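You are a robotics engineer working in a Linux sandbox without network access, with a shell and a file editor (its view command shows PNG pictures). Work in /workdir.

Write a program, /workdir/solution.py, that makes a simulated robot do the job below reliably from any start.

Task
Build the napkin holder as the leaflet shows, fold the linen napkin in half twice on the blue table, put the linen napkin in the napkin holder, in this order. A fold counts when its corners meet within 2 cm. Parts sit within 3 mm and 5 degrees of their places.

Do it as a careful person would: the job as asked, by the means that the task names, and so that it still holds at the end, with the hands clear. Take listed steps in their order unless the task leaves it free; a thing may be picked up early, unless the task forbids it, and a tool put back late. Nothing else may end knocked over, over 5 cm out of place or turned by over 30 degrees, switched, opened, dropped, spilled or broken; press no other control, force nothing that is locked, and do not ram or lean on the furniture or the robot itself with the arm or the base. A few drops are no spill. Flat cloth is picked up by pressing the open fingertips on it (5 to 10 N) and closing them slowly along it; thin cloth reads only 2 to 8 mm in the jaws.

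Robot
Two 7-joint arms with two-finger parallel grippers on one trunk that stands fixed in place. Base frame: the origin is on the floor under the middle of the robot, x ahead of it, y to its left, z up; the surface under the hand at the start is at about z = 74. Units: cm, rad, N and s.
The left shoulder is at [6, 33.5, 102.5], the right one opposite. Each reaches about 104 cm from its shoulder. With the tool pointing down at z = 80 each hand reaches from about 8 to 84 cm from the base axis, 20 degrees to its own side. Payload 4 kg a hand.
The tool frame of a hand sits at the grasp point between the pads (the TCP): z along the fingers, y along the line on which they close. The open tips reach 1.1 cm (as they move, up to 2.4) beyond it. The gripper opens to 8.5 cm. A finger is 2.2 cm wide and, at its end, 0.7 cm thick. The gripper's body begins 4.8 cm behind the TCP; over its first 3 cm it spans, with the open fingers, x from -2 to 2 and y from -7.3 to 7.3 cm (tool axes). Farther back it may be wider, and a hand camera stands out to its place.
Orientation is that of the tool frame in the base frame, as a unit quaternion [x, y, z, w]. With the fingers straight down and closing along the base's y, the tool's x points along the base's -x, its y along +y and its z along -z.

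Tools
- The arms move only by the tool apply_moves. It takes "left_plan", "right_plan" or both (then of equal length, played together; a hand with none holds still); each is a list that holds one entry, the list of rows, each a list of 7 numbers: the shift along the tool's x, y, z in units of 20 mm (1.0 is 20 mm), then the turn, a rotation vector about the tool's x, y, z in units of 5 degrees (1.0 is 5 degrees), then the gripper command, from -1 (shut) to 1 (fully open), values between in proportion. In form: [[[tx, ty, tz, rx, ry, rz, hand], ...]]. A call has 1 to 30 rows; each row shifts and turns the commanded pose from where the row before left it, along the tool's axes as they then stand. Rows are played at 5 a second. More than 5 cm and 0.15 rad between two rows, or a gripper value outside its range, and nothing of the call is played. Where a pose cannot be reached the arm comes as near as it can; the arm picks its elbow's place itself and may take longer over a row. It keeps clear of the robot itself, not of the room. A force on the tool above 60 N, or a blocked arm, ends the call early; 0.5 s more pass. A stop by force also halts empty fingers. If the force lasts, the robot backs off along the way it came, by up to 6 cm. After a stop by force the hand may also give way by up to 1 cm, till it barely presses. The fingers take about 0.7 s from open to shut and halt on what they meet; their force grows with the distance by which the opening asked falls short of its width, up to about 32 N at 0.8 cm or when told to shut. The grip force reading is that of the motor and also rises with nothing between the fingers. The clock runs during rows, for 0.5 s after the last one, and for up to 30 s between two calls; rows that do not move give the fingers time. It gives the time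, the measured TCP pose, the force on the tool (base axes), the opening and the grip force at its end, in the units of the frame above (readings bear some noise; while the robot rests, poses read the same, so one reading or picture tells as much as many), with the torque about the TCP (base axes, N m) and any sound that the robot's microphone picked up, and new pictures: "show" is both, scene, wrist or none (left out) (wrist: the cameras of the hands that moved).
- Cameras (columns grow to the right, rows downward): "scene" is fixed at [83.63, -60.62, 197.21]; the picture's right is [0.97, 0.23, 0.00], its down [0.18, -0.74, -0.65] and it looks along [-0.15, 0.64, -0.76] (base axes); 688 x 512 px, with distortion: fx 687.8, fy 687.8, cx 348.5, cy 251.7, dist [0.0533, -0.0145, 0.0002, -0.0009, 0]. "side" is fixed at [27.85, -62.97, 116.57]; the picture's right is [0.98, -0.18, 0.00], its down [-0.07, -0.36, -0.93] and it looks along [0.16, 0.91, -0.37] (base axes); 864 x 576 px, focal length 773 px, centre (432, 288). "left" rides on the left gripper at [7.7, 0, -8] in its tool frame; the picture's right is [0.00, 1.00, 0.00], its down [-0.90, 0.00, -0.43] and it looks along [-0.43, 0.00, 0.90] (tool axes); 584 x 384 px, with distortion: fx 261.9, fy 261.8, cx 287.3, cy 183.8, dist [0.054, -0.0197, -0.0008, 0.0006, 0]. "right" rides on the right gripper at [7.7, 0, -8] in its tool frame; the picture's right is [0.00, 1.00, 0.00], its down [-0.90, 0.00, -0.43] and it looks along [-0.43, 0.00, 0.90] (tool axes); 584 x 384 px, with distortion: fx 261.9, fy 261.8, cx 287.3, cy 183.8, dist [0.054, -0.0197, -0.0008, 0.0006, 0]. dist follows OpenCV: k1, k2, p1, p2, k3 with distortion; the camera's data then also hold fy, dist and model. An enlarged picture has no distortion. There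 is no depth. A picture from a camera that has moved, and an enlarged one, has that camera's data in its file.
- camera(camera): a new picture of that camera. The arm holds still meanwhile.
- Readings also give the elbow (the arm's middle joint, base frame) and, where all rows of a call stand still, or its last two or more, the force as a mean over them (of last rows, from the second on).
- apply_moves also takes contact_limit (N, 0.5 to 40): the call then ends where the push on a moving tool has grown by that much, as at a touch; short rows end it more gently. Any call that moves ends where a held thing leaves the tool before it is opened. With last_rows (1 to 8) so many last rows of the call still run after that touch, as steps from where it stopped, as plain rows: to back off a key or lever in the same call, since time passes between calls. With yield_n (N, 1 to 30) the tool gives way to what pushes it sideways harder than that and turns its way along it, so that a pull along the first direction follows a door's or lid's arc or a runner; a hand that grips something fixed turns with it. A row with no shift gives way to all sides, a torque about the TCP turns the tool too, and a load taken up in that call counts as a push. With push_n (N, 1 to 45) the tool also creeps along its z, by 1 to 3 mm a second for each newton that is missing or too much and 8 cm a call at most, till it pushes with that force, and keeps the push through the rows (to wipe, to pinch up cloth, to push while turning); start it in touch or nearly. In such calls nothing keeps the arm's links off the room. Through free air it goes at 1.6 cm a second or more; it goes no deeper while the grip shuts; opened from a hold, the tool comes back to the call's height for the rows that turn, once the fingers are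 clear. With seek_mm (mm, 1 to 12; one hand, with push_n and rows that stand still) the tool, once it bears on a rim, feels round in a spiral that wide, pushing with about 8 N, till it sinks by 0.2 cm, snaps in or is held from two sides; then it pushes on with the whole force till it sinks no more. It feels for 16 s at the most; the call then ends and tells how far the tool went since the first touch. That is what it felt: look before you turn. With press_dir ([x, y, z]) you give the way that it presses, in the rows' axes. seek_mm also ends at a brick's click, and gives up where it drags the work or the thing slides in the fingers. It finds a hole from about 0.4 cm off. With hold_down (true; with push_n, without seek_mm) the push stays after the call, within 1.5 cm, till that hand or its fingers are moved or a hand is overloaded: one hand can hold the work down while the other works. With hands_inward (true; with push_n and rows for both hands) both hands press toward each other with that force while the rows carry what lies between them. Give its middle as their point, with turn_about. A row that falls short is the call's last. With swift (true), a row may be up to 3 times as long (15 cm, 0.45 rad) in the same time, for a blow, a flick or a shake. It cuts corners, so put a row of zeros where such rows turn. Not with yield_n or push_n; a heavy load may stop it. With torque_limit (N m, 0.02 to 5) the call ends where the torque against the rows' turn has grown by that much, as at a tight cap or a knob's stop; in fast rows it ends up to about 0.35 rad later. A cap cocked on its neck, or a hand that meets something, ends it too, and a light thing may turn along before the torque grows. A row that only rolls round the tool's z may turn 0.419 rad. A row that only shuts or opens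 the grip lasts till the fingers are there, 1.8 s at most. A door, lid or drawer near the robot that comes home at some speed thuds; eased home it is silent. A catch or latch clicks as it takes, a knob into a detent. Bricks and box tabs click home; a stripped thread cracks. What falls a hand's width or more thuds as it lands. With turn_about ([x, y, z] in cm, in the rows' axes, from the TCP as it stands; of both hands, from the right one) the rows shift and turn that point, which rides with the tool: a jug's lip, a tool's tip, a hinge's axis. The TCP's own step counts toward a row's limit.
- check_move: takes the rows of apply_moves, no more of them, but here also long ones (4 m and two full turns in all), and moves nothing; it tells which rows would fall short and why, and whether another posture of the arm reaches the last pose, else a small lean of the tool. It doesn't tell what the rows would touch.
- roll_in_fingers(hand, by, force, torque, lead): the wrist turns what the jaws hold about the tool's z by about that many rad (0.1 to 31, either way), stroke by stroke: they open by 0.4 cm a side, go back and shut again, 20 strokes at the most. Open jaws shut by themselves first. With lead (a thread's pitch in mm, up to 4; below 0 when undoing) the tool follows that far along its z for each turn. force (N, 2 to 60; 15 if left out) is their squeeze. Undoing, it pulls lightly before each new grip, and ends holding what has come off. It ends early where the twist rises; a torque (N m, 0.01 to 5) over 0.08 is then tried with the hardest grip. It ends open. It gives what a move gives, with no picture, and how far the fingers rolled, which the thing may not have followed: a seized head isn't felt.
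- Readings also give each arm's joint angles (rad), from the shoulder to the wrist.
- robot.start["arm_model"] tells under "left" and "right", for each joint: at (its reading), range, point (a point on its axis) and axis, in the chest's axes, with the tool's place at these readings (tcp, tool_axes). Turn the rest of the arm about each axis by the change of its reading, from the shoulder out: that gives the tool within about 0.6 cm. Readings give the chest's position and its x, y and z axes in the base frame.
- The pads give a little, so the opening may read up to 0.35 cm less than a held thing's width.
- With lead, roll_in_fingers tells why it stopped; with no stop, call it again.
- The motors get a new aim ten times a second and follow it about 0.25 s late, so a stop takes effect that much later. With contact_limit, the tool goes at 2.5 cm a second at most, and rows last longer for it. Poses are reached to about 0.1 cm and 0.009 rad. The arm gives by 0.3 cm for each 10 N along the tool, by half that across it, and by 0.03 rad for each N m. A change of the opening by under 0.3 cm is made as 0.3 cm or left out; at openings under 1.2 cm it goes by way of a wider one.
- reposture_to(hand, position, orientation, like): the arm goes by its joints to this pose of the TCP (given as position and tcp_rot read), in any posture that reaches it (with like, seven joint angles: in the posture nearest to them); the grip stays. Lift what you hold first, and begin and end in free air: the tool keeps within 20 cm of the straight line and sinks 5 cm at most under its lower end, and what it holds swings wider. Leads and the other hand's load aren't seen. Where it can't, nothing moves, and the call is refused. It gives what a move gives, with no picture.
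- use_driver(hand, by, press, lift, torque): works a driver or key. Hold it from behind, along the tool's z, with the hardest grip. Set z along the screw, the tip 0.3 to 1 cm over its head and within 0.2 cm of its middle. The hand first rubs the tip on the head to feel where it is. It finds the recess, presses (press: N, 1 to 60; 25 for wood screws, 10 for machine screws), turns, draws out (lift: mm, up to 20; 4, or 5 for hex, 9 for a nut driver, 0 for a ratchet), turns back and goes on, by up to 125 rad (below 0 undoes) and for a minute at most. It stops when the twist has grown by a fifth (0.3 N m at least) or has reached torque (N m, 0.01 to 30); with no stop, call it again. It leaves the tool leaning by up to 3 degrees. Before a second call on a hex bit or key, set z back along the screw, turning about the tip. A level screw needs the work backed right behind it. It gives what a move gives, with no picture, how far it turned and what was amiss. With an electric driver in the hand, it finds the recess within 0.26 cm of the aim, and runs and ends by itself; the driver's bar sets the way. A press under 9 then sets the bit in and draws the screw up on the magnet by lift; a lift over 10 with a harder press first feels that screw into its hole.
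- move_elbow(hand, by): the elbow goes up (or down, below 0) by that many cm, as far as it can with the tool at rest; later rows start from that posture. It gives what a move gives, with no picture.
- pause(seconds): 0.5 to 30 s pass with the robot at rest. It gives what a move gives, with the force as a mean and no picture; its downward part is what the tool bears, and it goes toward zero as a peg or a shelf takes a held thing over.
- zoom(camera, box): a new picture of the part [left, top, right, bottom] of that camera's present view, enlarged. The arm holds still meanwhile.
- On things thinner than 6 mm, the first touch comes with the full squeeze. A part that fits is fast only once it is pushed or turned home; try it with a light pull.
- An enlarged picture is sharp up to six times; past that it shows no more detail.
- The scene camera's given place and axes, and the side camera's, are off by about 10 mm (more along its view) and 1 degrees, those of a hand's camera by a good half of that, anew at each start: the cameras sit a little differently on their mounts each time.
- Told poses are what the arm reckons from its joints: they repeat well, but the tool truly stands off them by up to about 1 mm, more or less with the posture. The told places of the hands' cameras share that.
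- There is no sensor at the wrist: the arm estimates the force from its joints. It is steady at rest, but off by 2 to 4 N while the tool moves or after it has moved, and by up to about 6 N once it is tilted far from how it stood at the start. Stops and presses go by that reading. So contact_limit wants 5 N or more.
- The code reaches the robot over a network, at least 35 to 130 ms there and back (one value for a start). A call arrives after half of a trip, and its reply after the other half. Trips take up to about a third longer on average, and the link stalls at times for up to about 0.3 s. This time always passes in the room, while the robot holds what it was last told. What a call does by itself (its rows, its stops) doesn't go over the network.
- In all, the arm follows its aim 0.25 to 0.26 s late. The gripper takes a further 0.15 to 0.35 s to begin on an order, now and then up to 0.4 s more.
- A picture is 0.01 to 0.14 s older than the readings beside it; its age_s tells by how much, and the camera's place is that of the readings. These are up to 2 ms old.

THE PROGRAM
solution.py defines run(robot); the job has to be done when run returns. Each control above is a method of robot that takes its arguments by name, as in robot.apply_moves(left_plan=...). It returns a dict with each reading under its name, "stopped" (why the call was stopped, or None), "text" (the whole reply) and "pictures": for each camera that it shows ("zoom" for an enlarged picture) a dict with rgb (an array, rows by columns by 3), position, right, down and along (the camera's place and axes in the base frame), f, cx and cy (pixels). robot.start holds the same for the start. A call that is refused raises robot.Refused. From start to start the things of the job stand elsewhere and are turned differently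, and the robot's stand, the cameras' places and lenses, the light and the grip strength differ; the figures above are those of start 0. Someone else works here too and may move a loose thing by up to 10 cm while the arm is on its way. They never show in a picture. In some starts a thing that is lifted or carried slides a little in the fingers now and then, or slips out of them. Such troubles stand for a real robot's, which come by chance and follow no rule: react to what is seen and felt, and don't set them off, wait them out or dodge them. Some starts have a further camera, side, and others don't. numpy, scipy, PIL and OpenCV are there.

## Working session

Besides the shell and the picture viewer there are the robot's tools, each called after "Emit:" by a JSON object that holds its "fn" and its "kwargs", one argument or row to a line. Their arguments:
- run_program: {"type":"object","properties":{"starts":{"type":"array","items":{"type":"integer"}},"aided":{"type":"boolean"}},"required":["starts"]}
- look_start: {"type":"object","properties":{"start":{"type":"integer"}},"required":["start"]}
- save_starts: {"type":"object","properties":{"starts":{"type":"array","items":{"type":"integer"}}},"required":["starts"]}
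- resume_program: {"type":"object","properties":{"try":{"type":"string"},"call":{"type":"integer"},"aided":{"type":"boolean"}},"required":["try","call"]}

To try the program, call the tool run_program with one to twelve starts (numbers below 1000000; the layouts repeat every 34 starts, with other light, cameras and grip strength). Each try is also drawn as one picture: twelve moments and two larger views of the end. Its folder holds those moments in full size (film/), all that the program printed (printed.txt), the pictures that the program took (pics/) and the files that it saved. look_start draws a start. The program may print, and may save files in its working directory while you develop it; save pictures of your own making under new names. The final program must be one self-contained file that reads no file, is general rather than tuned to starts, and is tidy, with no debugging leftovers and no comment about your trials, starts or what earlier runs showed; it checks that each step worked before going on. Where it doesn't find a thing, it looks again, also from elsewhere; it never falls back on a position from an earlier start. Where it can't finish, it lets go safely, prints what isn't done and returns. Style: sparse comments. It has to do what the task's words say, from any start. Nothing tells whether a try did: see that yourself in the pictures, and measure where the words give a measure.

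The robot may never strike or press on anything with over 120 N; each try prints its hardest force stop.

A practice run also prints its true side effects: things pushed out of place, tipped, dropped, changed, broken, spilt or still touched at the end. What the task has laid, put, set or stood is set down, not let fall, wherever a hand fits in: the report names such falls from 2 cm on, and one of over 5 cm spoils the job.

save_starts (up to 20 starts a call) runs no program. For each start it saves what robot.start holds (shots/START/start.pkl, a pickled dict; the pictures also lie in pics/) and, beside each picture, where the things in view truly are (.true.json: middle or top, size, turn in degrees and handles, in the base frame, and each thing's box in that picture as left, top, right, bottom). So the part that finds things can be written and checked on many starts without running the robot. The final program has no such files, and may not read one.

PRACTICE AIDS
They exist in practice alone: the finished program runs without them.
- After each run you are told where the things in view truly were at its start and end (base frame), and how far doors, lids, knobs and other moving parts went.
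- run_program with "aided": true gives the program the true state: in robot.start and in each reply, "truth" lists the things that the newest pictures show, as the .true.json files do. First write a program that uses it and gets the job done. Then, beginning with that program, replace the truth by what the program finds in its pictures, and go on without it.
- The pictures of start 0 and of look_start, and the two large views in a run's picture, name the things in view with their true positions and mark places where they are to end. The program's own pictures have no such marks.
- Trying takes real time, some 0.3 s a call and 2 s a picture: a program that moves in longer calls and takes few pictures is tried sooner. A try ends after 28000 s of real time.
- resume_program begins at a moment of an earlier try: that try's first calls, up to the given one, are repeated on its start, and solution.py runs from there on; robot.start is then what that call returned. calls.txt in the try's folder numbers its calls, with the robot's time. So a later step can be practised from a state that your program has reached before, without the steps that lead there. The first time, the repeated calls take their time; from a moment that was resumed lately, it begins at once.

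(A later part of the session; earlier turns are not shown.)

```bash
cd /workdir; cat src/cloth.py
```

```text
SIDE = 35.5
QUARTER = math.pi / 2
X, Y = np.eye(2)


def tip_of(arm):
    return arm.p + arm.R[:, 2] * tip_reach(arm.opening)


def tip_pose(arm, tip, yaw, lean=(0.0, 0.0), way=None):
    """The pose with the shut fingertips at tip, leaning as given and then this way as far as the reach requires."""
    tip = np.asarray(tip, float)
    way = heading(arm.bearing(tip)) if way is None else way
    for a in np.arange(0, 1.3, 0.02):
        R = down(yaw, np.asarray(lean) + way * a)
        p = tip - R[:, 2] * tip_reach(0)
        if arm.stretch(p, R) < -1 and arm.bend(p, R) < 1.9:
            break
    return p, R


def pinch_pose(arm, spot, yaw, width, least=0.0):
    """Open fingertips on the spot; the hand leans about the line on which they close, so that both touch."""
    outward = heading(yaw) @ heading(arm.bearing(spot))
    way = heading(yaw) * np.sign(outward) if abs(outward) > 0.4 or least else heading(arm.bearing(spot))
    R = tip_pose(arm, spot, yaw, way * least, way)[1]
    low_edge = at(R[:2, 0] * np.clip(-R[2, 0] * 8, -1, 1), -1.1 * abs(R[2, 0]) - (width / 2 + 0.5) * abs(R[2, 1]))
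    return spot - low_edge - R[:, 2] * tip_reach(width), R


def overhead(arm, centre, height, yaw=-QUARTER):
    """The pose from which the hand's camera has this point of the table in the middle of its free field."""
    for a in np.arange(0, 0.8, 0.02):
        R = down(yaw, heading(arm.bearing(centre)) * a)
        ray = R @ [-0.25, 0, 0.99]
        p = at(centre, TABLE) + ray * height / ray[2] - R @ [7.7, 0, -8]
        if arm.stretch(p, R) < -1:
            break
    return p, R


def yellow(view):
    return np.clip((view.warm - np.interp(view.light, (480, 700), (0.14, 0.03))) / 0.05, -1, 1).astype(np.float32)


class Outline:
    """The napkin's outline on a level plane, anticlockwise in steps of STEP."""
    STEP = 0.2

    def __init__(self, grid, mask, known):
        contours, _ = cv2.findContours(mask.astype(np.uint8), cv2.RETR_EXTERNAL, cv2.CHAIN_APPROX_NONE)
        line = max(contours, key=cv2.contourArea)[:, 0, ::-1] * grid.cell + grid.lo
        line = ndimage.gaussian_filter1d(line, 1.0, axis=0, mode="wrap")
        area = cv2.contourArea(line.astype(np.float32), True)
        line = np.vstack([line, line[:1]])[::1 if area > 0 else -1]
        run = np.r_[0, np.cumsum(np.linalg.norm(np.diff(line, axis=0), axis=1))]
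        self.points = np.stack([np.interp(np.arange(0, run[-1], self.STEP), run, c) for c in line.T], 1)
        self.area, self.centre = abs(area), grid.xy[mask].mean(0)
        self.seen = grid.value(grid.grown(~known, 0.45), self.points, 1) < 0.5

    def along(self, k, by):
        return self.points[(k + np.round(np.asarray(by) / self.STEP).astype(int)) % len(self.points)]

    def inward(self, k):
        return perp(unit(self.along(k, 1.2) - self.along(k, -1.2)))

    def straight(self, k, sense, slack=0.35):
        """How far the outline runs straight from point k, and in which direction."""
        for length in np.arange(2.0, 40, 0.4):
            line = self.along(k, sense * np.arange(0.8, length + 0.5, self.STEP))
            way = unit(line[-1] - line[0])
            if np.abs((line - line[0]) @ perp(way)).max() > slack or not self.seen[(k + sense * int(length / self.STEP)) % len(self.seen)]:
                break
        return length, unit(self.along(k, sense * min(length, 8)) - self.along(k, sense * 0.8))

    def corners(self):
        """Convex corners as (score, index); a square one that stands out between straight hems scores most."""
        ahead, behind = (np.roll(self.points, -s * 12, 0) - self.points for s in (1, -1))
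        bend = wrap(np.arctan2(*ahead.T[::-1]) - np.arctan2(*-behind.T[::-1]))
        found = []
        for k in np.flatnonzero((bend == ndimage.maximum_filter1d(bend, 21, mode="wrap")) & (bend > 0.7) & self.seen):
            (a, one), (b, other) = self.straight(k, 1), self.straight(k, -1)
            found.append((min(a, b, 7) + 0.3 * min(max(a, b), 12) - 6 * abs(one @ other) + 0.4 * dist(self.points[k], self.centre), k))
        return sorted(found, reverse=True)

    def farthest(self, way):
        return int(np.argmax(self.points @ way))

    def hem(self, through, way, half=2.0):
        """Where the outline crosses the line through a point, going this way."""
        d = self.points - through
        along = (d @ way)[(np.abs(d @ perp(way)) < half) & (d @ way > 0)]
        return through + way * np.median(along[along > along.max() - 2.5])

    def frame(self, way):
        """The middle, the axis nearest to this way and the two extents of the enclosing rectangle."""
        centre, _, degrees = cv2.minAreaRect(self.points.astype(np.float32))
        axis = spun(way, wrap(math.radians(degrees) - angle_of(way), QUARTER))
        return np.array(centre), axis, np.ptp(self.points @ axis), np.ptp(self.points @ perp(axis))
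```

```bash
cd /workdir; cat src/fold.py
```

```text
class Mishap(Exception):
    """A step with the napkin did not work; the work goes on from a fresh look."""


class Folder:
    """Spreads the napkin, folds it twice and lays it in the holder, with both hands."""

    def __init__(self, rig, room, base, parts):
        self.rig, self.left, self.right = rig, rig.left, rig.right
        self.room, self.base, self.solids = room, base, [base] + parts
        self.near, self.span = room.near - 0.5, 0.0
        self.grid = grid = Grid((self.near - 2, -22), (self.near + 56, 104), 0.15)
        self.table = (room.grid.value(room.top, grid.xy) > 0.5) & ~grid.fill(base.footprint(), 0.5)
        self.lane = self.find_lane()
        self.where = np.array([self.near + 19, 76.0])
        self.parked = at(base.centre[:2] - (5, 5), 100), down(-2.2)

    def clearance(self, pose, width=0.0):
        points = hand_points(*pose, width, dense=True)
        return min([self.room.leaflet_gap(points).min() - 0.5] + [s.gap(points).min() for s in self.solids])

    def find_lane(self):
        """The y of the napkin's right hem, as near to the holder as the leaning right hand allows."""
        for y in np.arange(self.base.footprint()[:, 1].max() + 3, 44, 0.5):
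            poses = [self.draw_end(y + 1), pinch_pose(self.right, np.array([self.near + 20, y + 1, TABLE]), -QUARTER, 3.8, 0.3),
                     self.hold((self.near + 3, y + 2), 0, 1.6, 0.3)[self.right]]
            if min(self.clearance(pose, 3.8) for pose in poses) > 0.9:
                break
        return float(y)

    def draw_end(self, y):
        tip = np.array([self.near + 34, y, TABLE + 2.2])
        return tip_pose(self.right, tip, self.right.bearing(tip) - math.pi + 0.15)

    def hold(self, start, angle, height, back=0.0, splay=(0.0, 0.3)):
        """Both hands on a line from the right fingertips at start; back swings the tips against the way of laying."""
        u = heading(angle)
        return {self.left: tip_pose(self.left, at(start + u * self.span, TABLE + height), angle - math.pi, perp(u) * back - u * splay[0]),
                self.right: tip_pose(self.right, at(start, TABLE + height), angle - math.pi, perp(u) * back + u * splay[1])}

    def carry(self, stations, step=2.5):
        arms = list(stations[0])
        stopped = self.rig.move({arm: [s[arm] for s in stations] for arm in arms}, step)
        if stopped or min(arm.opening for arm in arms) < 0.05 or max(dist(arm.p, stations[-1][arm][0]) for arm in arms) > 3:
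            raise Mishap("the napkin was not carried as planned")

    def take_up_line(self, slack=0.0):
        """Notes the distance between the pinches; gives the line that they lie on."""
        start, end = tip_of(self.right)[:2], tip_of(self.left)[:2]
        self.span = dist(start, end) - slack
        return start, angle_of(end - start)

    def see(self, height=42, spread=8.0, park=True):
        """The outline of the napkin, looked for around where it should be."""
        left, right, grid = self.left, self.right, self.grid
        lowest, seen = np.ones(grid.xy.shape[:2], np.float32), np.zeros(grid.xy.shape[:2], bool)
        spots = [self.where + Y * s for s in sorted({-spread, spread}, key=lambda s: abs(self.where[1] + s - left.p[1]))]
        spares = [np.array([self.near + 20, y]) for y in (self.lane + 10, self.lane + 35, 88)]
        left.width = 8.5
        for k in range(7):
            goals = {left: [(at(left.p, max(left.p[2], 86)), None), overhead(left, spots.pop(0), height)]}
            if park and k == 0:
                goals[right] = [(at(right.p, max(right.p[2], 88)), None), self.parked]
            self.rig.move(goals)
            view = left.look()
            layer, ok = grid.seen(view, yellow(view), TABLE + 0.15)
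            lowest, seen = np.where(ok, np.minimum(lowest, layer), lowest), seen | ok
            if spots:
                continue
            mask = largest(grid.grown(grid.grown((lowest > 0) & seen & self.table, -0.6), 0.6))
            mask = grid.grown(mask, 0.6) & (lowest > 0) & seen & self.table
            beyond = grid.grown(mask, 0.6) & self.table & ~seen
            if mask.sum() * grid.cell ** 2 < 60:
                if not spares:
                    break
                spots = [spares.pop(0)]
            elif beyond.sum() > 20 and k < 5 and park:
                spots = [np.median(grid.xy[beyond], 0)]
            else:
                outline = Outline(grid, mask, seen & self.table)
                self.where = outline.centre
                dbg('seen', self, outline)
                return outline
        raise Trouble("the napkin was not found on the table")

    def pinch(self, poses, width, force=8, drift=np.zeros(3)):
        """Presses the open fingertips on the cloth and closes them slowly; the hands drift meanwhile."""
        rig = self.rig
        for arm in poses:
            arm.width = width
        rig.move({a: [(at(a.p, max(a.p[2], 86)), None), (at(p, 87), R), (p + UP * 2.5, R)] for a, (p, R) in poses.items()})
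        if max(dist(a.p, p + UP * 2.5) for a, (p, R) in poses.items()) > 0.8:
            raise Mishap("the hands did not reach the napkin")
        rig.move({a: [(p + UP * 0.5, R), (p + UP * 0.25, R)] for a, (p, R) in poses.items()}, step=0.7)
        rig.play({a: [(a.p, a.R, width)] * 5 for a in poses}, push_n=force)
        rig.play({a: [(a.p + drift * min(t, 1), a.R, width * max(1 - t, 0)) for t in np.arange(1, 7) / 4] for a in poses}, push_n=force)
        dbg('pinched', self, poses)
        if min(a.opening for a in poses) < 0.05:
            raise Mishap("a pinch came up empty")

    def let_go(self, arms, width=4.0):
        self.rig.play({a: [(a.p, a.R, w) for w in (width / 2, width, width, width)] for a in arms})
        self.rig.move({a: [(a.p - a.R[:, 2] * 6, None), (a.p - a.R[:, 2] * 8 + UP * 8 - at(X, 0) * 6, None)] for a in arms}, step=3)

    def lowest_corner(self, plumb):
        """The lowest point of the hanging napkin, from two places of the right hand's camera."""
        right, lines = self.right, []
        way = heading(right.bearing(plumb))
        right.width = 8.5
        for side in (5, -5):
            right.go(at(plumb - way * 15 + perp(way) * side, 96), down(angle_of(way) - math.pi, way * 1.15))
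            self.rig.call("pause", seconds=1.0)
            view = right.look()
            cloth = np.argwhere(cv2.morphologyEx(((yellow(view) > 0) & (view.free > 0)).astype(np.uint8), cv2.MORPH_OPEN, np.ones((3, 3))))
            ground = view.ground(cloth[:, ::-1], TABLE)
            over_table = self.grid.value(self.grid.grown(self.table, -2.0) & (self.grid.xy[..., 0] < self.room.foot[0] - 3), ground) > 0.5
            mask = np.zeros(view.free.shape, bool)
            mask[tuple(cloth[over_table].T)] = True
            if mask.sum() < 300:
                return None
            rays = view.rays(np.argwhere(largest(mask))[:, ::-1])
            rays /= np.linalg.norm(rays, axis=1, keepdims=True)
            lines.append((view.pos, unit(rays[np.argsort(rays[:, 2] / (rays[:, :2] @ way))[:8]].mean(0))))
        across = [np.eye(3) - np.outer(d, d) for _, d in lines]
        tip = np.linalg.solve(sum(across), sum(m @ p for m, (p, _) in zip(across, lines)))
        dbg('lowest', self, tip, np.linalg.norm(across[0] @ (tip - lines[0][0])))
        return tip if np.linalg.norm(across[0] @ (tip - lines[0][0])) < 1.2 and dist(tip[:2], plumb) < 13 else None

    def hang(self, outline):
        """Lifts the napkin by a hem near a corner; gives the corner that then hangs lowest."""
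        left = self.left
        options = []
        for score, k in outline.corners() or [(0, int(np.argmax(outline.seen)))]:
            for sense in (1, -1):
                run = outline.straight(k, sense)[0]
                j = (k + sense * int(np.clip(run - 1.5, 6.5, 8.5) / Outline.STEP)) % len(outline.points)
                spot = at(outline.points[j] + outline.inward(j) * 1.5, TABLE)
                for yaw in angle_of(outline.inward(j)) + np.array([QUARTER, -QUARTER]):
                    pose = pinch_pose(left, spot, yaw, 3.4)
                    if outline.seen[j] and self.clearance(pose, 3.4) > 0.5 and left.stretch(*pose) < 0:
                        options.append((score + 0.3 * min(run, 11) + 0.5 * min(left.wrist_room(*pose), 2), yaw, pose))
        if not options:
            raise Trouble("the napkin lies out of reach")
        _, yaw, pose = max(options, key=lambda o: o[0])
        self.pinch({left: pose}, 3.4)
        plumb = np.array([self.near + 12, 53.0])
        self.carry([{left: tip_pose(left, at(tip_of(left), 88), yaw)}, {left: tip_pose(left, at((tip_of(left)[:2] + plumb) / 2, 112), -QUARTER)},
                    {left: tip_pose(left, at(plumb, 122), -QUARTER)}], 3.5)
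        for z in (133, 125, 117, 109):
            self.carry([{left: tip_pose(left, at(plumb, z), -QUARTER)}], 3)
            tip = self.lowest_corner(plumb)
            if tip is not None:
                return tip
        raise Mishap("the napkin's lowest corner was not seen")

    def draw(self, stations):
        """Hangs the napkin from both hands and draws it over the table's near edge, so that it lies out behind them."""
        near, y = self.near, self.lane + 1
        stations = stations + [self.hold(np.array([near + dx, y]), QUARTER, h) for dx, h in ((5, 39), (-4.5, 38), (-4.5, 19), (6, 11), (24, 9))]
        last = self.hold(np.array([near + 34, y]), QUARTER, 2.2, -0.2)
        self.carry(stations[:-2], 3)
        self.carry(stations[-2:] + [{**last, self.right: self.draw_end(y)}], 2.2)
        self.where = np.array([near + 18, y + SIDE / 2])

    def corner_pinch(self, arm, corner, along, inward):
        return pinch_pose(arm, at(corner + along * 1.0 + inward * 1.8, TABLE), angle_of(inward) - QUARTER, 3.8)

    def shake_out(self, outline):
        """Gets two neighbouring corners of a crumpled napkin into the hands, and draws it out."""
        left, right = self.left, self.right
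        tip = self.hang(outline)
        way = heading(right.bearing(tip))
        R = down(angle_of(way) - math.pi, way * 1.35)
        if tip[2] < 86:
            self.carry([{left: tip_pose(left, tip_of(left) + UP * (86 - tip[2]), -QUARTER)}], 1.5)
            tip = at(tip, 86)
        p = tip + UP * 2.0 - R[:, 2] * 0.4
        right.via([(p - R[:, 2] * 7, R), (p, R)], step=2)
        right.grip(0, rows=4)
        right.grip(0)
        dbg('got', self)
        self.span = 0.97 * dist(tip_of(left), tip + UP * 2.0)
        self.draw([])
        self.let_go([left], 3.5)
        self.where = np.array([self.near + 12, self.lane + 26])
        outline, held = self.see(40, 0, park=False), tip_of(right)[:2]
        corners = [k for _, k in outline.corners() if 27 < dist(outline.points[k], held) < 38 and outline.points[k, 0] < held[0] - 9]
        ends = self.near_ends(outline)
        if not corners or ends and dist(*outline.points[ends]) > 30 and outline.points[ends, 0].max() < held[0] - 9:
            return self.let_go([right])
        k = min(corners, key=lambda k: outline.points[k, 0])
        along = outline.straight(k, 1)[1]
        self.pinch({left: self.corner_pinch(left, outline.points[k], along, perp(along))}, 3.8)
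        start, angle = self.take_up_line()
        lift = {arm: (arm.p + UP * 10, None) for arm in (left, right)}
        self.draw([lift, self.hold(np.array([self.near + 17, self.lane + 1]), (angle + QUARTER) / 2, 28)])
        self.let_go([left, right])

    def near_ends(self, outline):
        """The two near corners of the outline, if both hands can take them."""
        ends = [outline.farthest(-X - 0.8 * Y), outline.farthest(-X + 0.8 * Y)]
        right, left = outline.points[ends]
        if 15 < dist(right, left) < 44 and left[1] - right[1] > 12 and outline.seen[ends].all():
            poses = self.end_pinches(outline, ends)
            if all(self.clearance(pose, 3.8) > 0.3 and arm.stretch(*pose) < 0 and -pose[1][2, 2] > 0.65 for arm, pose in poses.items()):
                return ends
        return None

    def end_pinches(self, outline, ends):
        u, poses = unit(np.diff(outline.points[ends], axis=0)[0]), {}
        for arm, k in zip((self.right, self.left), ends):
            inward = unit(unit(outline.along(k, 3) - outline.points[k]) + unit(outline.along(k, -3) - outline.points[k]) + outline.inward(k))
            spot = outline.points[k] + inward * 1.5 - perp(u) * 0.7
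            poses[arm] = pinch_pose(arm, at(spot, TABLE), QUARTER + np.clip(angle_of(u) - QUARTER, -0.5, 0.5) - math.pi, 3.8)
        return poses

    def draw_again(self, outline, ends):
        self.pinch(self.end_pinches(outline, ends), 3.8)
        start, angle = self.take_up_line()
        self.span = max(self.span, min(self.span + 2, SIDE - 2.8))
        self.draw([self.hold(start + X * 2, angle, 12), self.hold(np.array([self.near + 10, self.lane + 1]), QUARTER, 30)])
        self.let_go([self.left, self.right])

    def middles(self, outline, ends):
        """The middles of the side hems, if the napkin lies flat enough to tell where they are."""
        right, left = outline.points[ends]
        points = [outline.along(k, sense * np.arange(0, 22, Outline.STEP)) for k, sense in zip(ends, (1, -1))]
        right, left = [line[np.argmin(np.abs(np.linalg.norm(line - line[0], axis=1) - SIDE / 2))] for line in points]
        flat = min(outline.straight(k, sense, 0.7)[0] for k, sense in zip(ends, (1, -1))) > 22
        skew = dist(points[0][0], left) - dist(points[1][0], right)
        dbg('middles', self, flat, round(skew, 2), round(dist(right, left), 2), round(outline.area / SIDE ** 2, 3), right, left)
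        if flat and abs(skew) < 0.8 and abs(dist(right, left) - SIDE) < 1.2 and dist(*outline.points[ends]) > SIDE - 2 and outline.area > 0.9 * SIDE ** 2 and abs(right[1] - self.lane) < 3:
            return right, left
        return None

    def lay(self, end, angle, sense, splay=(0.0, 0.3), run=26):
        """Trails the hanging halves onto the table, sets the fold down at end and lets go of it."""
        back = perp(heading(angle)) * sense
        # A shallow touchdown keeps the hems from turning under.
        path = (run, 21), (run - 0.5, 17.4), (13, 13.6), (7, 7), (0, 1.6)
        self.carry([self.hold(end + back * d, angle, h, 0.3 * sense, splay) for d, h in path], 2)
        dbg('in', self)
        self.open_fold(-at(back, 0))
        self.where = end + heading(angle) * self.span / 2 + back * 7

    def open_fold(self, ahead):
        arms = (self.left, self.right)
        self.rig.play({a: [(a.p + ahead * d, a.R, w) for d, w in ((0, 0.5), (0, 1.0), (0.2, 1.4), (0.5, 1.8), (0.8, 2), (1, 2))] for a in arms})
        self.rig.move({a: [(a.p + ahead + UP * 2, None), (a.p + ahead + UP * 11, None)] for a in arms}, step=1.8)

    def fold_once(self, right, left):
        u = unit(left - right)
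        yaw = angle_of(u) - math.pi
        self.pinch({self.right: pinch_pose(self.right, at(right + u * 1.0, TABLE), yaw, 3.8, 0.15),
                    self.left: pinch_pose(self.left, at(left - u * 1.1, TABLE), yaw, 3.8)}, 3.8)
        start, angle = self.take_up_line(-0.1)
        depth = min(self.room.leaflet_gap(at((self.near, self.lane + dy), TABLE)) for dy in (0, 18)) / 0.81
        end = np.array([self.near + 2 + np.clip((depth - SIDE) / 2, 1, 2.5), self.lane + 2])
        run = min(27, math.sqrt(100 ** 2 - (end[0] - 6) ** 2) - 33.5 - end[1])
        self.carry([self.hold(start, angle, 8), self.hold(start, angle, 22), self.hold(end + [5, 10], 0.8, 23, 0.1),
                    self.hold(end + Y * run, 0, 22, 0.3, (-0.2, 0.3))], 2.8)
        dbg('hung', self)
        self.lay(end, 0, 1, (-0.2, 0.3), run)

    def fold_twice(self, outline):
        middle, axis, _, _ = outline.frame(X)
        u, yaw, left = perp(axis), angle_of(axis) - QUARTER, self.left
        self.pinch({self.right: pinch_pose(self.right, at(outline.hem(middle, -u) + u * 1.2, TABLE), yaw, OPEN2, 0.3),
                    left: pinch_pose(left, at(outline.hem(middle, u) - u * 1.6, TABLE), yaw + OBLIQUE, OPEN2)}, OPEN2)
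        # A fold of cloth may stand crosswise between the pads, which then do not reach the lower layer.
        p, R = left.p, left.R
        for roll in (0.5, -0.5, 0.7, -0.7):
            if left.opening < 0.85:
                break
            left.go(p + UP * 0.2, R, width=1.8)
            left.go(p + UP * 0.05, turn(UP, roll) @ R)
            left.grip(0)
            left.go(p, R)
            dbg('unjam', self, roll, left.opening)
        start, angle = self.take_up_line(-0.1)
        end = np.array([self.near + 4.5, start[1] + 0.5])
        self.carry([self.hold(start, angle, 8), self.hold(start, angle, 20)])
        dbg('hung', self)
        if EDGE:
            self.edge_lay(end[1])
        else:
            self.lay(end, QUARTER, -1)

    def edge_lay(self, y):
        path = (-3, 20), (-3, 12.5), (4, 10), (13, 6), (20, 1.6)
        self.carry([self.hold(np.array([self.near + dx, y]), QUARTER, h, 0.3) for dx, h in path], 2.2)
        dbg('in', self)
        self.open_fold(at(X, 0))
        self.where = np.array([self.near + 13, y + self.span / 2])

    def lay_in(self, outline):
        """Takes the folded napkin by its last fold and trails it over the holder's side onto the base."""
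        middle, axis, _, width = outline.frame(X)
        u, yaw, poses, inward = perp(axis), angle_of(axis) - QUARTER, {}, -axis if EDGE else axis
        for arm, side, least in ((self.right, -1, 0.3), (self.left, 1, 0.0)):
            spot = outline.hem(middle + u * side * (width / 2 - 1.9), -inward, 0.8) + inward * INSET
            poses[arm] = pinch_pose(arm, at(spot, TABLE), yaw, WIDE, least)
        self.pinch(poses, WIDE, drift=at(inward, 0) * DRIFT)
        start, angle = self.take_up_line()
        self.carry([self.hold(start + inward, angle, 8), self.hold(start + inward * 5, angle, 26)])
        dbg('hung', self)
        angle = QUARTER + wrap(self.base.yaw, QUARTER)
        u = heading(angle)
        ahead, start = -perp(u), self.base.centre[:2] - u * self.span / 2
        self.carry([self.hold(start + ahead * d, angle, h, b) for d, h, b in ((-17, 26, 0), (-16, 16, 0), (-3, 10, 0.1), (4, 6, 0.2), (7.5, 3.4, 0.2))], 2.2)
        dbg('in', self)
        self.open_fold(at(ahead, 0) * 0.3)
        dbg('end', self)

    def put_down(self):
        """Lays whatever the hands hold on the table, and lets go."""
        rig, arms = self.rig, [a for a in (self.left, self.right) if 0.05 < a.opening < 1.4]
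        idle = [a for a in (self.left, self.right) if a not in arms]
        for arm in idle:
            arm.go(arm.p - arm.R[:, 2] * 3 + UP * 4, width=4)
        if self.right in idle:
            self.right.via([(at(self.right.p, max(self.right.p[2], 90)), None), self.parked])
        elif idle:
            self.left.via([(at(self.left.p, max(self.left.p[2], 90)), None), tip_pose(self.left, (self.near + 14, 82, 100), -QUARTER)])
        if not arms:
            return
        if len(arms) == 2:
            self.span = min(dist(tip_of(self.left), tip_of(self.right)), 44)
        top = 39 if len(arms) == 2 else 50
        stations = [{a: tip_pose(a, at(tip_of(a), TABLE + top), split(a.R)[0]) for a in arms}] if min(tip_of(a)[0] for a in arms) < self.near + 2 else []
        for dx, h in ((6, top), (10, 22), (20, 3)):
            start = np.array([self.near + dx, self.lane + (3 if len(arms) == 2 else 10 if arms == [self.right] else 25)])
            stations.append(self.hold(start, QUARTER, h) if len(arms) == 2 else {arms[0]: tip_pose(arms[0], at(start, TABLE + h), -2.0)})
        rig.move({a: [s[a] for s in stations] for a in arms}, 3)
        self.let_go(arms)
        self.where = np.array([self.near + 16, self.lane + 18])

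    def fold_and_stow(self, middles):
        dbg('flat', self)
        self.fold_once(*middles)
        outline = self.see(40, 0)
        _, _, length, width = outline.frame(X)
        if abs(length - SIDE - 0.6) > 1.5 or abs(width - SIDE / 2 - 0.3) > 1.5:
            raise Mishap("the first fold is not even")
        self.fold_twice(outline)
        outline = self.see(36, 0)
        _, _, length, width = outline.frame(X)
        if max(length, width) > SIDE / 2 + 2.5:
            raise Mishap("the second fold is not even")
        self.lay_in(outline)

    def work(self):
        draws = 0
        for _ in range(ROUNDS):
            try:
                outline = self.see()
                ends = self.near_ends(outline) if outline.area > 0.42 * SIDE ** 2 else None
                middles = ends and self.middles(outline, ends)
                if middles:
                    return self.fold_and_stow(middles)
                draws = draws + 1 if ends and draws < 4 else 0
                dbg('round', self, draws)
                if draws:
                    self.draw_again(outline, ends)
                else:
                    self.shake_out(outline)
            except Mishap as mishap:
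                print("Starting over:", mishap)
                dbg('mishap', self, mishap)
                self.put_down()
        raise Trouble("the napkin could not be folded")
```

```bash
cd /workdir; cat exp.py; cat explib.py; cat src/dbg.py
```

```text
import traceback,os
def ticket(tag):
    for k in range(100):
        try: os.mkdir(f'/tmp/ticket_{tag}_{k}'); return k
        except OSError: pass
def kk(rig):
    rig.left.look(); return np.array(nap(rig)['own_corners'])
def gather(f,poses,w,w1=0,drift=np.zeros(3),first=True,force=8):
    rig=f.rig
    for a in poses: a.width=w
    if first: rig.move({a:[(at(a.p,max(a.p[2],86)),None),(at(p,86),R),(p+UP*2,R)] for a,(p,R) in poses.items()})
    else: rig.move({a:[(p+UP*2,R),(p+UP*1.5,R)] for a,(p,R) in poses.items()},step=0.4)
    rig.move({a:[(p+UP*0.6,R),(p+UP*0.4,R)] for a,(p,R) in poses.items()},step=0.7)
    rig.play({a:[(a.p,a.R,w)]*4 for a in poses},push_n=force)
    n=math.ceil((w-w1)/0.9); W=lambda k: w+(w1-w)*np.clip(k/n,0,1)
    rig.play({a:[(a.p+drift*np.clip((k-1)/n,0,1)-a.R[:,2]*(tip_reach(W(k-1))-tip_reach(w))*0.8,a.R,W(k)) for k in range(1,n+4)] for a in poses},push_n=force)
    log('gather',w,w1,[(a.opening,round(tip_of(a)[2]-74,2),a.force[2]) for a in poses])
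def run(robot):
    f=folder0(robot); rig=f.rig; L,Rt=f.left,f.right; v=ticket('043'); log(v,time.ctime())
    try:
        ORDER[:]=[1,2,3,0]
        f.where=np.array([f.near+19,34.]); o=f.see(40,0)
        middle,axis,_,_=o.frame(X); u,yaw=perp(axis),angle_of(axis)-QUARTER
        poses={Rt:pinch_pose(Rt,at(o.hem(middle,-u)+u*1.4,TABLE),yaw,8.5,0.3),L:pinch_pose(L,at(o.hem(middle,u)-u*1.6,TABLE),yaw,8.5)}
        if v%2: gather(f,poses,8.5,5); rig.move({a:[(a.p+UP*1.0,None)] for a in poses})
        gather(f,poses,8.5,first=not v%2); L.look(); Rt.look()
        start,angle=f.take_up_line(-0.1)
        f.carry([f.hold(start,angle,8),f.hold(start,angle,19)],3); dbg('hung',f)
        y=f.lane+3
        f.carry([f.hold(np.array([f.near+dx,y]),QUARTER,h,0.3) for dx,h in ((-7,19),(-7,10),(2,8),(10,5),(18.5,1.4))],3)
        rig.play({a:[(a.p+at(X*d,0),a.R,w) for d,w in ((0,0.6),(0.2,1.5),(0.8,2.5),(1.5,3.5),(2.2,4),(3,4))] for a in (L,Rt)})
        rig.move({a:[(a.p+at(X*2,3),None),(a.p+at(X*2,11),None)] for a in (L,Rt)},step=2)
        f.where=np.array([f.near+13,y+7]); o=f.see(36,0)
        middle,axis,_,width=o.frame(X); u,yaw,inward=perp(axis),angle_of(axis)-QUARTER,-axis; w=6.4
        poses={a:pinch_pose(a,at(o.hem(middle+u*side*(width/2-1.9),-inward,0.8)+inward*(w/2-0.7),TABLE),yaw,w,least) for a,side,least in ((Rt,-1,0.3),(L,1,0))}
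        gather(f,poses,w,drift=at(inward,0)*w/2); L.look(); Rt.look()
        start,angle=f.take_up_line()
        f.carry([f.hold(start+inward,angle,8),f.hold(start+inward*5,angle,20)],3); dbg('hung',f)
        angle=QUARTER+wrap(f.base.yaw,QUARTER); u=heading(angle); ahead,start=-perp(u),f.base.centre[:2]-u*f.span/2
        f.carry([f.hold(start+ahead*d,angle,h,b) for d,h,b in ((-23,20,0),(-23,13,0),(-11,10,0.1),(-3,7,0.2),(4,3.4,0.3))],3)
        rig.play({a:[(a.p+at(ahead*d,0),a.R,w) for d,w in ((0,0.6),(0.2,1.5),(0.8,2.5),(1.5,3.5),(2.2,4),(3,4))] for a in (L,Rt)})
        rig.move({a:[(a.p+at(ahead*1,4),None),(a.p+at(ahead*1,14),None)] for a in (L,Rt)},step=2)
        dbg('end',f)
    except Exception: log(traceback.format_exc())
    log('DONE',time.ctime())
def folder0(robot):
    rig = Rig(robot)
    rig.left.fix=np.array([0.056,-0.153,-0.112,0.0028,-0.0055,-0.0047])
    room=Room.__new__(Room); room.grid=grid=Grid((14, -22), (96, 112), 0.3); room.near=35.0; room.right=-9.4
    room.foot=np.array([73.74,38.89]); room.back=unit([1,0.09]); room.ends=(-14.3,28)
    level = np.dstack([grid.xy, np.full(grid.xy.shape[:2], TABLE)])
    room.top = np.all((grid.xy > (room.near, room.right)) & (grid.xy < (room.near + 64, 100)), -1) & (room.leaflet_gap(level) > 0.3)
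    b=Builder(rig); b.room=room; b.base=Box(BASE,(56.6,6.3,74.9),turn(UP,math.radians(-6+180))); b.filled=GROOVES+HOLES
    return Folder(rig,room,b.base,b.seated())

import pickle, traceback
ORDER = []
T0 = time.time()
NAP = False
LOG = open('log.txt', 'w')
VIEWS = []
np.set_printoptions(precision=2, suppress=True, linewidth=200)
def log(*a):
    print(*a, file=LOG, flush=True)
def truth(rig, name):
    return [t for t in rig.last.get('truth', []) if t['name'] == name and 'centre' in t]
def nap(rig):
    t = truth(rig, 'linen napkin')
    return t[0] if t else None
def st(rig, tag, arms='L'):
    o = f"[{rig.last['t']:.0f}s c{rig.calls} v{len(VIEWS)-1}] {tag}"
    for a in (rig.left, rig.right):
        if a.name[0].upper() in arms:
            o += f" {a.name[0].upper()} p={a.p} F={a.force} w={a.opening} gf={a.read('grip_force')}"
    n = nap(rig)
    if n and NAP: o += f" nap={n['own_corners']} open={n['lies_open']} top={n['top_z']}"
    log(o)
Rig.calls = 0
_call = Rig.call
def call(self, name, **kw):
    r = _call(self, name, **kw); self.calls += 1
    if 'short' in r['text'] or 'reach' in r['text']: log('   TEXT', ' | '.join(l for l in r['text'].split('\n') if 'short' in l or 'reach' in l)[:300], self.left.q, self.right.q, self.left.p, self.right.p, [x.name+':'+str(x.lineno) for x in traceback.extract_stack()[-6:-2]])
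    if r.get('stopped') and ('force on the tool changed' not in r['stopped'] or 'contact_limit' not in kw): log('   STOP', r['stopped'][:200])
    if 'seek_mm' in kw: log('   SEEK', r['text'][:260].replace('\n', ' '))
    return r
Rig.call = call
_look = Arm.look
def look(self):
    v = _look(self); pic = dict(self.rig.last['pictures'][self.name]); pic['rgb'] = None
    VIEWS.append(dict(arm=self.name, pic=pic, opening=self.opening, p=self.p, R=self.R, fix=self.fix, truth=self.rig.last.get('truth'), call=self.rig.calls))
    cv2.imwrite(f'v{len(VIEWS)-1:03d}.png', v.rgb[..., ::-1])
    pickle.dump(VIEWS, open('views.pkl', 'wb'))
    return v
Arm.look = look
def err(rig, box):
    name, per = {21.2: ('side slat', 180), 2.0: ('corner post', 90), 27.8: ('napkin holder', 90)}[box.size[0]]
    T = truth(rig, name)
    if not T: return f'at {box.centre}'
    t = min(T, key=lambda t: dist(t['centre'], box.centre))
    return f"err {box.centre - t['centre']} {wrap(math.degrees(box.yaw) - t['yaw'], per):.0f} tilt {t['tilt']}/{math.degrees(math.acos(min(1,abs(box.axes[2,2])))):.1f}"
def dbg(tag, self, *a):
    rig = self.rig
    if tag == 'cal': st(rig, f'cal {a[0]:.2f} {a[1][:, :3].ravel()} {err(rig, self.base)}', '')
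    elif tag == 'parts': st(rig, 'parts ' + ' '.join(f'{b.size[0]}{b.centre}' for b in self.loose), '')
    elif tag in ('base', 'part'): st(rig, f'{tag} {a[1]:.2f} {err(rig, a[0])}', '')
    elif tag == 'grasp':
        h = self.held_box(); VIEWS[-1]['held'] = (self.held.size, self.held.centre, self.held.axes)
        st(rig, f'{tag} {a[1]:.2f} {err(rig, a[0])} moved {a[0].centre - h.centre} {np.degrees(rotvec(h.axes.T @ a[0].axes))}', '')
    elif tag == 'hover': st(rig, f'hover {self.held_box().centre - a[0].centre} lean {np.linalg.norm(split(self.arm.R)[1]):.2f}')
    elif tag == 'seek': st(rig, f'seek {self.held_box().centre - a[0].centre}')
    elif tag == 'press': st(rig, f'press {a[1]:.2f}')
    elif tag == 'lifted': st(rig, tag)
    elif tag == 'seen':
        o = a[0]; M, n, l, w = o.frame(X); VIEWS[-1]['outline'] = o.points; pickle.dump(VIEWS, open('views.pkl', 'wb'))
        st(rig, f'seen area {o.area / SIDE ** 2:.3f} M {M} a {angle_of(n):.2f} size {l:.2f} {w:.2f} hidden {np.sum(~o.seen)} {K(rig)}', '')
    elif tag == 'pinched': st(rig, 'pinched ' + ' '.join(f'{arm.name[0]} {tip_of(arm)} lean {np.linalg.norm(split(R)[1]):.2f} F {arm.force[2]} w {arm.opening}' for arm, (p, R) in a[0].items()), '')
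    elif tag in ('hung', 'in', 'end', 'got'):
        if rig.last.get('truth') is not None: rig.left.look(); rig.right.look() if tag != 'hung' else 0
        st(rig, f'{tag} w {rig.left.opening} {rig.right.opening} {K(rig)}' + (f' tip {tip_of(rig.right)}' if tag == 'got' else ''), '')
    elif tag == 'flat':
        n = nap(rig)
        if n:
            k = np.array(n['own_corners'])[:, :2]; ORDER[:] = [int(np.argmax(k @ w)) for w in ((-1, -1), (1, -1), (1, 1), (-1, 1))]
    elif tag == 'mishap': ORDER[:] = []; st(rig, f'mishap {a[0]} w {rig.left.opening} {rig.right.opening}', '')
    elif tag == 'lowest': st(rig, f'lowest {a[0]} {a[1]:.2f} {K(rig)}', '')
    else: st(rig, tag + ' ' + ' '.join(map(str, a)), '')
def K(rig):
    n = nap(rig)
    if not n: return ''
    k = np.array(n['own_corners']); d = sorted(dist(k[i], k[j]) for i in range(4) for j in range(i))
    if ORDER:
        k = k[ORDER]
        if d[-1] > 20: return f"F1 near {(k[0] - k[1]).round(1)} far {(k[3] - k[2]).round(1)} z {k[:, 2]}"
        c = (k - k.mean(0)).round(1)
        return f"F2 max {d[-1]:.1f} x {c[:, 0]} y {c[:, 1]} z {k[:, 2]} top {n['top_z']}"
    return f"K {str(k.tolist()).replace(' ','')} pairs {d[0]:.1f} {d[1]:.1f} max {d[-1]:.1f} top {n['top_z']}"
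```

```bash
cd /workdir; cat src/build.py
```

```text
def hand_points(p, R, width, dense=False):
    """Points on the fingers, the gripper's body, the camera and the wrist."""
    y, tip = width / 2, tip_reach(width)
    half = [(x, y + dy, tip - dz) for x in (-1.1, 0, 1.1) for dy, dz in ((0, 0), (0.7, 0), (0.9, 1.5), (1.2, 3.2))]
    half += [(x, b, z) for x in (-2, 2) for b, z in ((y + 3.6, tip - 5), (7.3, -5.5), (7.3, -7.8))]
    half += [(10.5, 3, -7), (10.5, 3, -12), (5, 3, -6.5)] + [(x, b, z) for x, b in ((6, 0), (4, 4), (0, 6), (-4, 4), (-6, 0)) for z in (-14, -22)]
    if dense:
        half += [(x, b, z) for x in (-2, 2) for b in (1, 2.5, 4, 5.5) for z in (-4, -5.5, -7, -8.5)]
        half += [(x, b, z) for x, b in ((-4, 0), (-3.5, 2), (-2.5, 4)) for z in np.arange(-18, -9, 1.5)]
    return p + np.array(half + [(x, -b, z) for x, b, z in half]) @ R.T


class Builder:
    """Puts the slats and posts into the base with the left hand."""

    def __init__(self, rig):
        self.rig, self.arm = rig, rig.left
        self.base = self.room = self.held = self.origin = None
        self.loose, self.filled = [], []

    def free_sockets(self, size):
        return [s for s in (GROOVES if size is SLAT else HOLES) if s not in self.filled]

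    def seat(self, socket):
        size, sunk = (POST, 1.2) if all(socket) else (SLAT, 0.9)
        centre = self.base.points(at(socket, (BASE[2] + size[2]) / 2 - sunk))
        return Box(size, centre, self.base.axes @ turn(UP, 0 if socket[1] else math.pi / 2))

    def seated(self):
        return [self.seat(s) for s in self.filled]

    def view_from(self, arm, p, yaw, tilt=(0, 0)):
        rise = [(at(arm.p, 92), None)] if arm.p[2] < 90 else []
        arm.width = 8.5 if arm.p[2] >= 90 else arm.width
        arm.via(rise + [(p, down(yaw, tilt))])
        return arm.look()

    def circle(self, arm, centre, yaws):
        """Views of the base from different sides, heights and leans."""
        plan = zip(yaws, (96, 101, 95, 99), (6, -6, 7, -7), (0.0, -0.25, 0.1, -0.15))
        return [self.view_from(arm, at(centre + perp(heading(yaw)) * side - heading(yaw) * lean * 20, z), yaw, heading(yaw) * lean) for yaw, z, side, lean in plan]

    def survey(self):
        stations = [((50, 26, 102), -4.7), ((56, 45, 104), -3.1), ((48, 72, 102), -1.5), ((42, 58, 102), -0.1), ((44, 38, 102), -0.7)]
        if dist(self.arm.p, stations[0][0]) > dist(self.arm.p, stations[-2][0]):
            stations.reverse()
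        return [self.view_from(self.arm, p, yaw) for p, yaw in stations]

    def get_bearings(self):
        left, right = self.rig.left, self.rig.right
        first = [right.look()]
        for p, yaw in (((40, 10, 108), -0.1), ((50, -2, 108), -4.4), (None, None)):
            self.base = spot_base(first)
            if self.base or p is None:
                break
            first.append(self.view_from(right, p, yaw))
        if not self.base:
            raise Trouble("the holder's base was not found")
        centre = self.base.centre[:2]
        theirs = first + self.circle(right, centre, (-0.2, -1.4, -2.5, -3.4))
        right.go((26, -34, 108), down(-2.5))
        survey = self.survey()
        ours = self.circle(left, centre, (-4.7, -3.6, -2.4, -1.4))
        self.base, fixes, share = calibrate([ours + survey, theirs], spot_base(ours[-2:] + theirs[-2:]) or self.base)
        dbg('cal', self, share, fixes)
        if share < 0.6:
            raise Trouble("the cameras could not be checked against the base")
        left.fix, right.fix = fixes
        self.room = Room(survey + ours + theirs)
        self.find_parts(survey)

    def find_parts(self, views):
        grid = self.room.grid
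        allowed = self.room.top & ~grid.fill(self.base.footprint(), 0.3)
        self.loose = []
        for size in (SLAT, POST):
            if self.free_sockets(size):
                for box in spot_parts(grid, views, allowed, size, np.eye(3))[:len(self.free_sockets(size))]:
                    self.loose.append(box)
                    allowed &= ~grid.fill(box.footprint(), 0.8)
        dbg('parts', self)

    def find_base(self, views):
        rough = spot_base(views)
        if rough:
            rough = rough.shifted((0, 0, wrap(rough.yaw - self.base.yaw, math.pi / 2) - (rough.yaw - self.base.yaw)))
            self.base = rough
            return self.refit_base(views, (10, 5, 3, 2))
        return False

    def refit_base(self, views, spans=(5, 3, 2)):
        hidden = self.seated() + ([self.held_box()] if self.held else [])
        sockets = self.free_sockets(SLAT) + self.free_sockets(POST)
        base, share = fit(self.base.shifted, np.array([1, 1, 0.05]), lambda b, span: base_edges(views, b, span, sockets, hidden), spans)
        dbg('base', self, base, share)
        if share > 0.6:
            self.base = base
        return share > 0.6

    def held_box(self, held=None):
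        held, p, R = held or self.held, self.arm.p, self.arm.R
        return Box(held.size, p + R @ held.centre, R @ held.axes)

    @staticmethod
    def tool_for(held, box):
        R = box.axes @ held.axes.T
        return box.centre - R @ held.centre, R

    def cost(self, held, box, width, others):
        """How awkward it is to hold the box there with this grasp; infinite where it cannot be done."""
        p, R = self.tool_for(held, box)
        stretch, room = self.arm.stretch(p + 4 * UP, R), self.arm.wrist_room(p, R)
        points = hand_points(p, R, width)
        gap = min([self.room.leaflet_gap(points).min() - 1] + [o.gap(points).min() for o in others])
        if stretch > 0.5 or room < 0.4 or gap < -0.35:
            return math.inf
        return max(0, stretch + 2) * 0.4 + 4 * max(0, 0.5 - gap) + 2 * max(0, 0.8 - room)

    def goals(self, held):
        """The seats that this grasp can fill, with their cost."""
        out, turns = [], 2 if held.size is SLAT else 4
        for socket in self.free_sockets(held.size):
            for k in range(turns):
                goal = self.seat(socket).shifted((0, 0, 2 * math.pi * k / turns))
                out.append((self.cost(held, Box(goal.size, goal.centre + UP * 0.8, goal.axes), goal.size[1] + 0.8, self.seated()), socket, goal))
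        return [g for g in out if g[0] < math.inf]

    def plan(self, parts):
        """The part and the grasp that are easiest to take and to put in."""
        options = []
        for part in parts:
            slat = part.size is SLAT
            others = [o for o in self.loose if o is not part] + self.seated() + [self.base]
            for shift in (2.0, 3.5, 5.0, 6.5) if slat else (0.0,):
                for lean in (0, 0.15, -0.15, 0.3, -0.3, 0.45, -0.45):
                    R = down(math.pi, (lean, 0))
                    p = np.array([shift, 0, part.size[2] / 2 - 1.55]) - R[:, 2] * tip_reach(part.size[1])
                    held = Box(part.size, -R.T @ p, R.T)
                    goals = self.goals(held)
                    for k in range(0, 4, 2 if slat else 1):
                        box = part.shifted((0, 0, k * math.pi / 2))
                        take = self.cost(held, box, part.size[1] + 1.6, others) + 3 * abs(lean) + 0.1 * shift
                        roll = self.arm.unwound(*self.tool_for(held, box))
                        for put, socket, goal in goals:
                            swing = abs(self.arm.unwound(*self.tool_for(held, goal)) - roll)
                            options.append((take + put + 0.1 * swing, part, box, held))
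        best = min(options, key=lambda o: o[0], default=(math.inf,))
        return best[1:] if best[0] < math.inf else None

    def travel(self, p, R):
        """Goes over everything on the table, and turns only well away from the leaflet."""
        arm, z = self.arm, max(p[2], 86)
        limit = self.room.foot[0] - (14 if self.held and self.held.size is SLAT else 4)
        start, end = (np.array([min(q[0], limit), q[1], z]) for q in (arm.p, p))
        return arm.via([(at(arm.p, max(arm.p[2], z)), None), (start, None), (end, R), (at(p, z), R), (p, R)], level=True)

    def arrive(self, p, R):
        for _ in range(3):
            self.arm.go(p, R, step=2.5)
            if dist(self.arm.p, p) < 0.07 and np.linalg.norm(rotvec(self.arm.R.T @ R)) < 0.008:
                break

    def take(self, part, box, held):
        arm, width = self.arm, part.size[1]
        others = [o for o in self.loose if o is not part]
        p, R = self.tool_for(held, box)
        arm.width = width + 3
        self.travel(p + UP * 6.5, R)
        for _ in range(2):
            found, share = settle([arm.look()], box, (12, 6, 3, 2), others)
            dbg('part', self, found, share)
            if share < 0.6:
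                return False
            shift, box = dist(found.centre, box.centre), found
            p, R = self.tool_for(held, box)
            if shift < 0.6:
                break
            arm.go(p + UP * 6.5, R)
        arm.go(p + UP * 2.2, R, width=width + 1.6)
        if arm.go(p, R, step=0.6, contact_limit=8):
            arm.go(p + UP * 8)
            return False
        arm.grip(0)
        self.loose.remove(part)
        if abs(arm.opening - width) > 0.3:
            arm.grip(width + 1.6)
            arm.go(p + UP * 8)
            return False
        R = arm.R
        self.held = Box(part.size, R.T @ (box.centre - arm.p), R.T @ box.axes)
        self.origin = box
        arm.go(arm.p + UP * 7.5, step=2.5)
        dbg('lifted', self)
        return True

    def holding(self):
        if self.held and abs(self.arm.opening - self.held.size[1]) > 0.35:
            self.held = None
        return self.held is not None

    def put_in(self):
        arm = self.arm
        for _ in range(3):
            goals = self.goals(self.held) if self.holding() else []
            if not goals:
                return False
            roll = arm.unwound(arm.p, arm.R)
            _, socket, goal = min(goals, key=lambda g: g[0] + 0.1 * abs(arm.unwound(*self.tool_for(self.held, g[2])) - roll))
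            p, R = self.tool_for(self.held, goal)
            aside = at(unit(self.base.centre[:2] - goal.centre[:2]) * 4 + unit(R[:2, 0]) * 3, 0) if goal.size is SLAT else 0
            self.travel(p + UP * 7 + aside, R)
            if not self.holding():
                return False
            yaw = goal.yaw - self.base.yaw
            if self.refit_base([arm.look()]):
                goal = self.seat(socket)
                return self.insert(socket, goal.shifted((0, 0, self.base.yaw + yaw - goal.yaw)))
            arm.go(at(self.base.centre * 0.6 + arm.p * 0.4, 102))
            self.find_base([arm.look()])
        return False

    def insert(self, socket, goal):
        arm = self.arm
        p, R = self.tool_for(self.held, goal)
        sunk = BASE_TOP - goal.centre[2] + goal.size[2] / 2
        arm.go(p + UP * 7, R)
        self.arrive(p + UP * 3.2, R)
        dbg('hover', self, goal)
        if not self.holding():
            return False
        arm.via([(p + UP * (sunk + 0.3), R)] + [(p + UP * z, R) for z in np.arange(sunk + 0.1, -0.2, -0.21)], step=0.45, contact_limit=12)
        dbg('seek', self, goal)
        if arm.p[2] - p[2] > sunk - 0.35 and self.holding():
            arm.push(10, seek_mm=3.5)
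            dbg('seek', self, goal)
        if arm.p[2] - p[2] > sunk - 0.3 or not self.holding():
            arm.go(p + UP * 7, step=2)
            return False
        return self.press_home(socket, self.held_box(), goal)

    def press_home(self, socket, part, goal):
        """Lets go, and presses with the shut fingertips, whose height then tells whether the part is home."""
        arm, R = self.arm, self.arm.R
        arm.go(arm.p + UP * 0.1, width=goal.size[1] + 0.9)
        self.held = None
        lowest = R[:, 2] * tip_reach(0) + R[:, 0] * np.clip(-R[2, 0] * 8, -0.9, 0.9)
        p = at(part.centre, goal.centre[2] + goal.size[2] / 2) - lowest
        arm.via([(arm.p + UP * 3.2, None), (p + UP * 2.2, R)])
        arm.go(p + UP * 1.4, R, width=0)
        arm.go(p - UP * 0.9, R, step=0.3, contact_limit=7)
        arm.push(20)
        proud = arm.p[2] - p[2]
        dbg('press', self, goal, proud)
        arm.go(arm.p + UP * 5)
        if abs(proud) < 0.3:
            self.filled.append(socket)
        return abs(proud) < 0.3

    def set_down(self, box):
        arm = self.arm
        p, R = self.tool_for(self.held, box)
        self.travel(p + UP * 7.5, R)
        arm.go(p + UP * 3, R)
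        arm.go(p - UP * 0.6, R, step=0.4, contact_limit=9)
        arm.grip(box.size[1] + 1.6, rows=3)
        self.held = None
        arm.go(arm.p + UP * 7)
        self.loose.append(box)

    def make_room(self):
        """Slides the holder towards the table's right edge, so that the right hand can work beside it."""
        arm, corners = self.arm, self.base.footprint()
        shift = min(corners[:, 1].max() - 18, corners[:, 1].min() - self.room.right - 0.8)
        if shift < 1.5:
            return
        R = down(-math.pi / 2)
        start = p = at((self.base.centre[0], corners[:, 1].max() + 3.5), TABLE + 0.6 + tip_reach(8.5))
        while self.base.gap(hand_points(p, R, 8.5)).min() > 0.1 and p[1] > self.base.centre[1]:
            p = p - (0, 0.1, 0)
        arm.width = 8.5
        self.travel(start + UP * 8, R)
        arm.go(start, R, step=2)
        arm.go(p - (0, shift, 0), R, step=0.8)
        dbg('pushed', self, shift, arm.force)
        arm.via([(arm.p + (0, 1.5, 0), R), (arm.p + (0, 1.5, 12), R)])
        for yaw in (-1.6, -2.6, -0.9):
            if self.find_base([self.view_from(arm, at(self.base.centre[:2] - (0, shift), 102), yaw)]):
                return
        raise Trouble("the holder was not found again")

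    def build(self):
        self.get_bearings()
        for _ in range(20):
            size = SLAT if self.free_sockets(SLAT) else POST
            if not self.free_sockets(size):
                return
            plan = self.plan([b for b in self.loose if b.size is size])
            if not (plan and self.take(*plan) and self.put_in()):
                dbg('failed', self)
                self.misses = getattr(self, 'misses', 0) + 1
                if self.holding():
                    self.set_down(self.origin)
                else:
                    self.find_parts(self.survey())
                if self.misses > 2: break
        raise Trouble("the holder is not complete")
```

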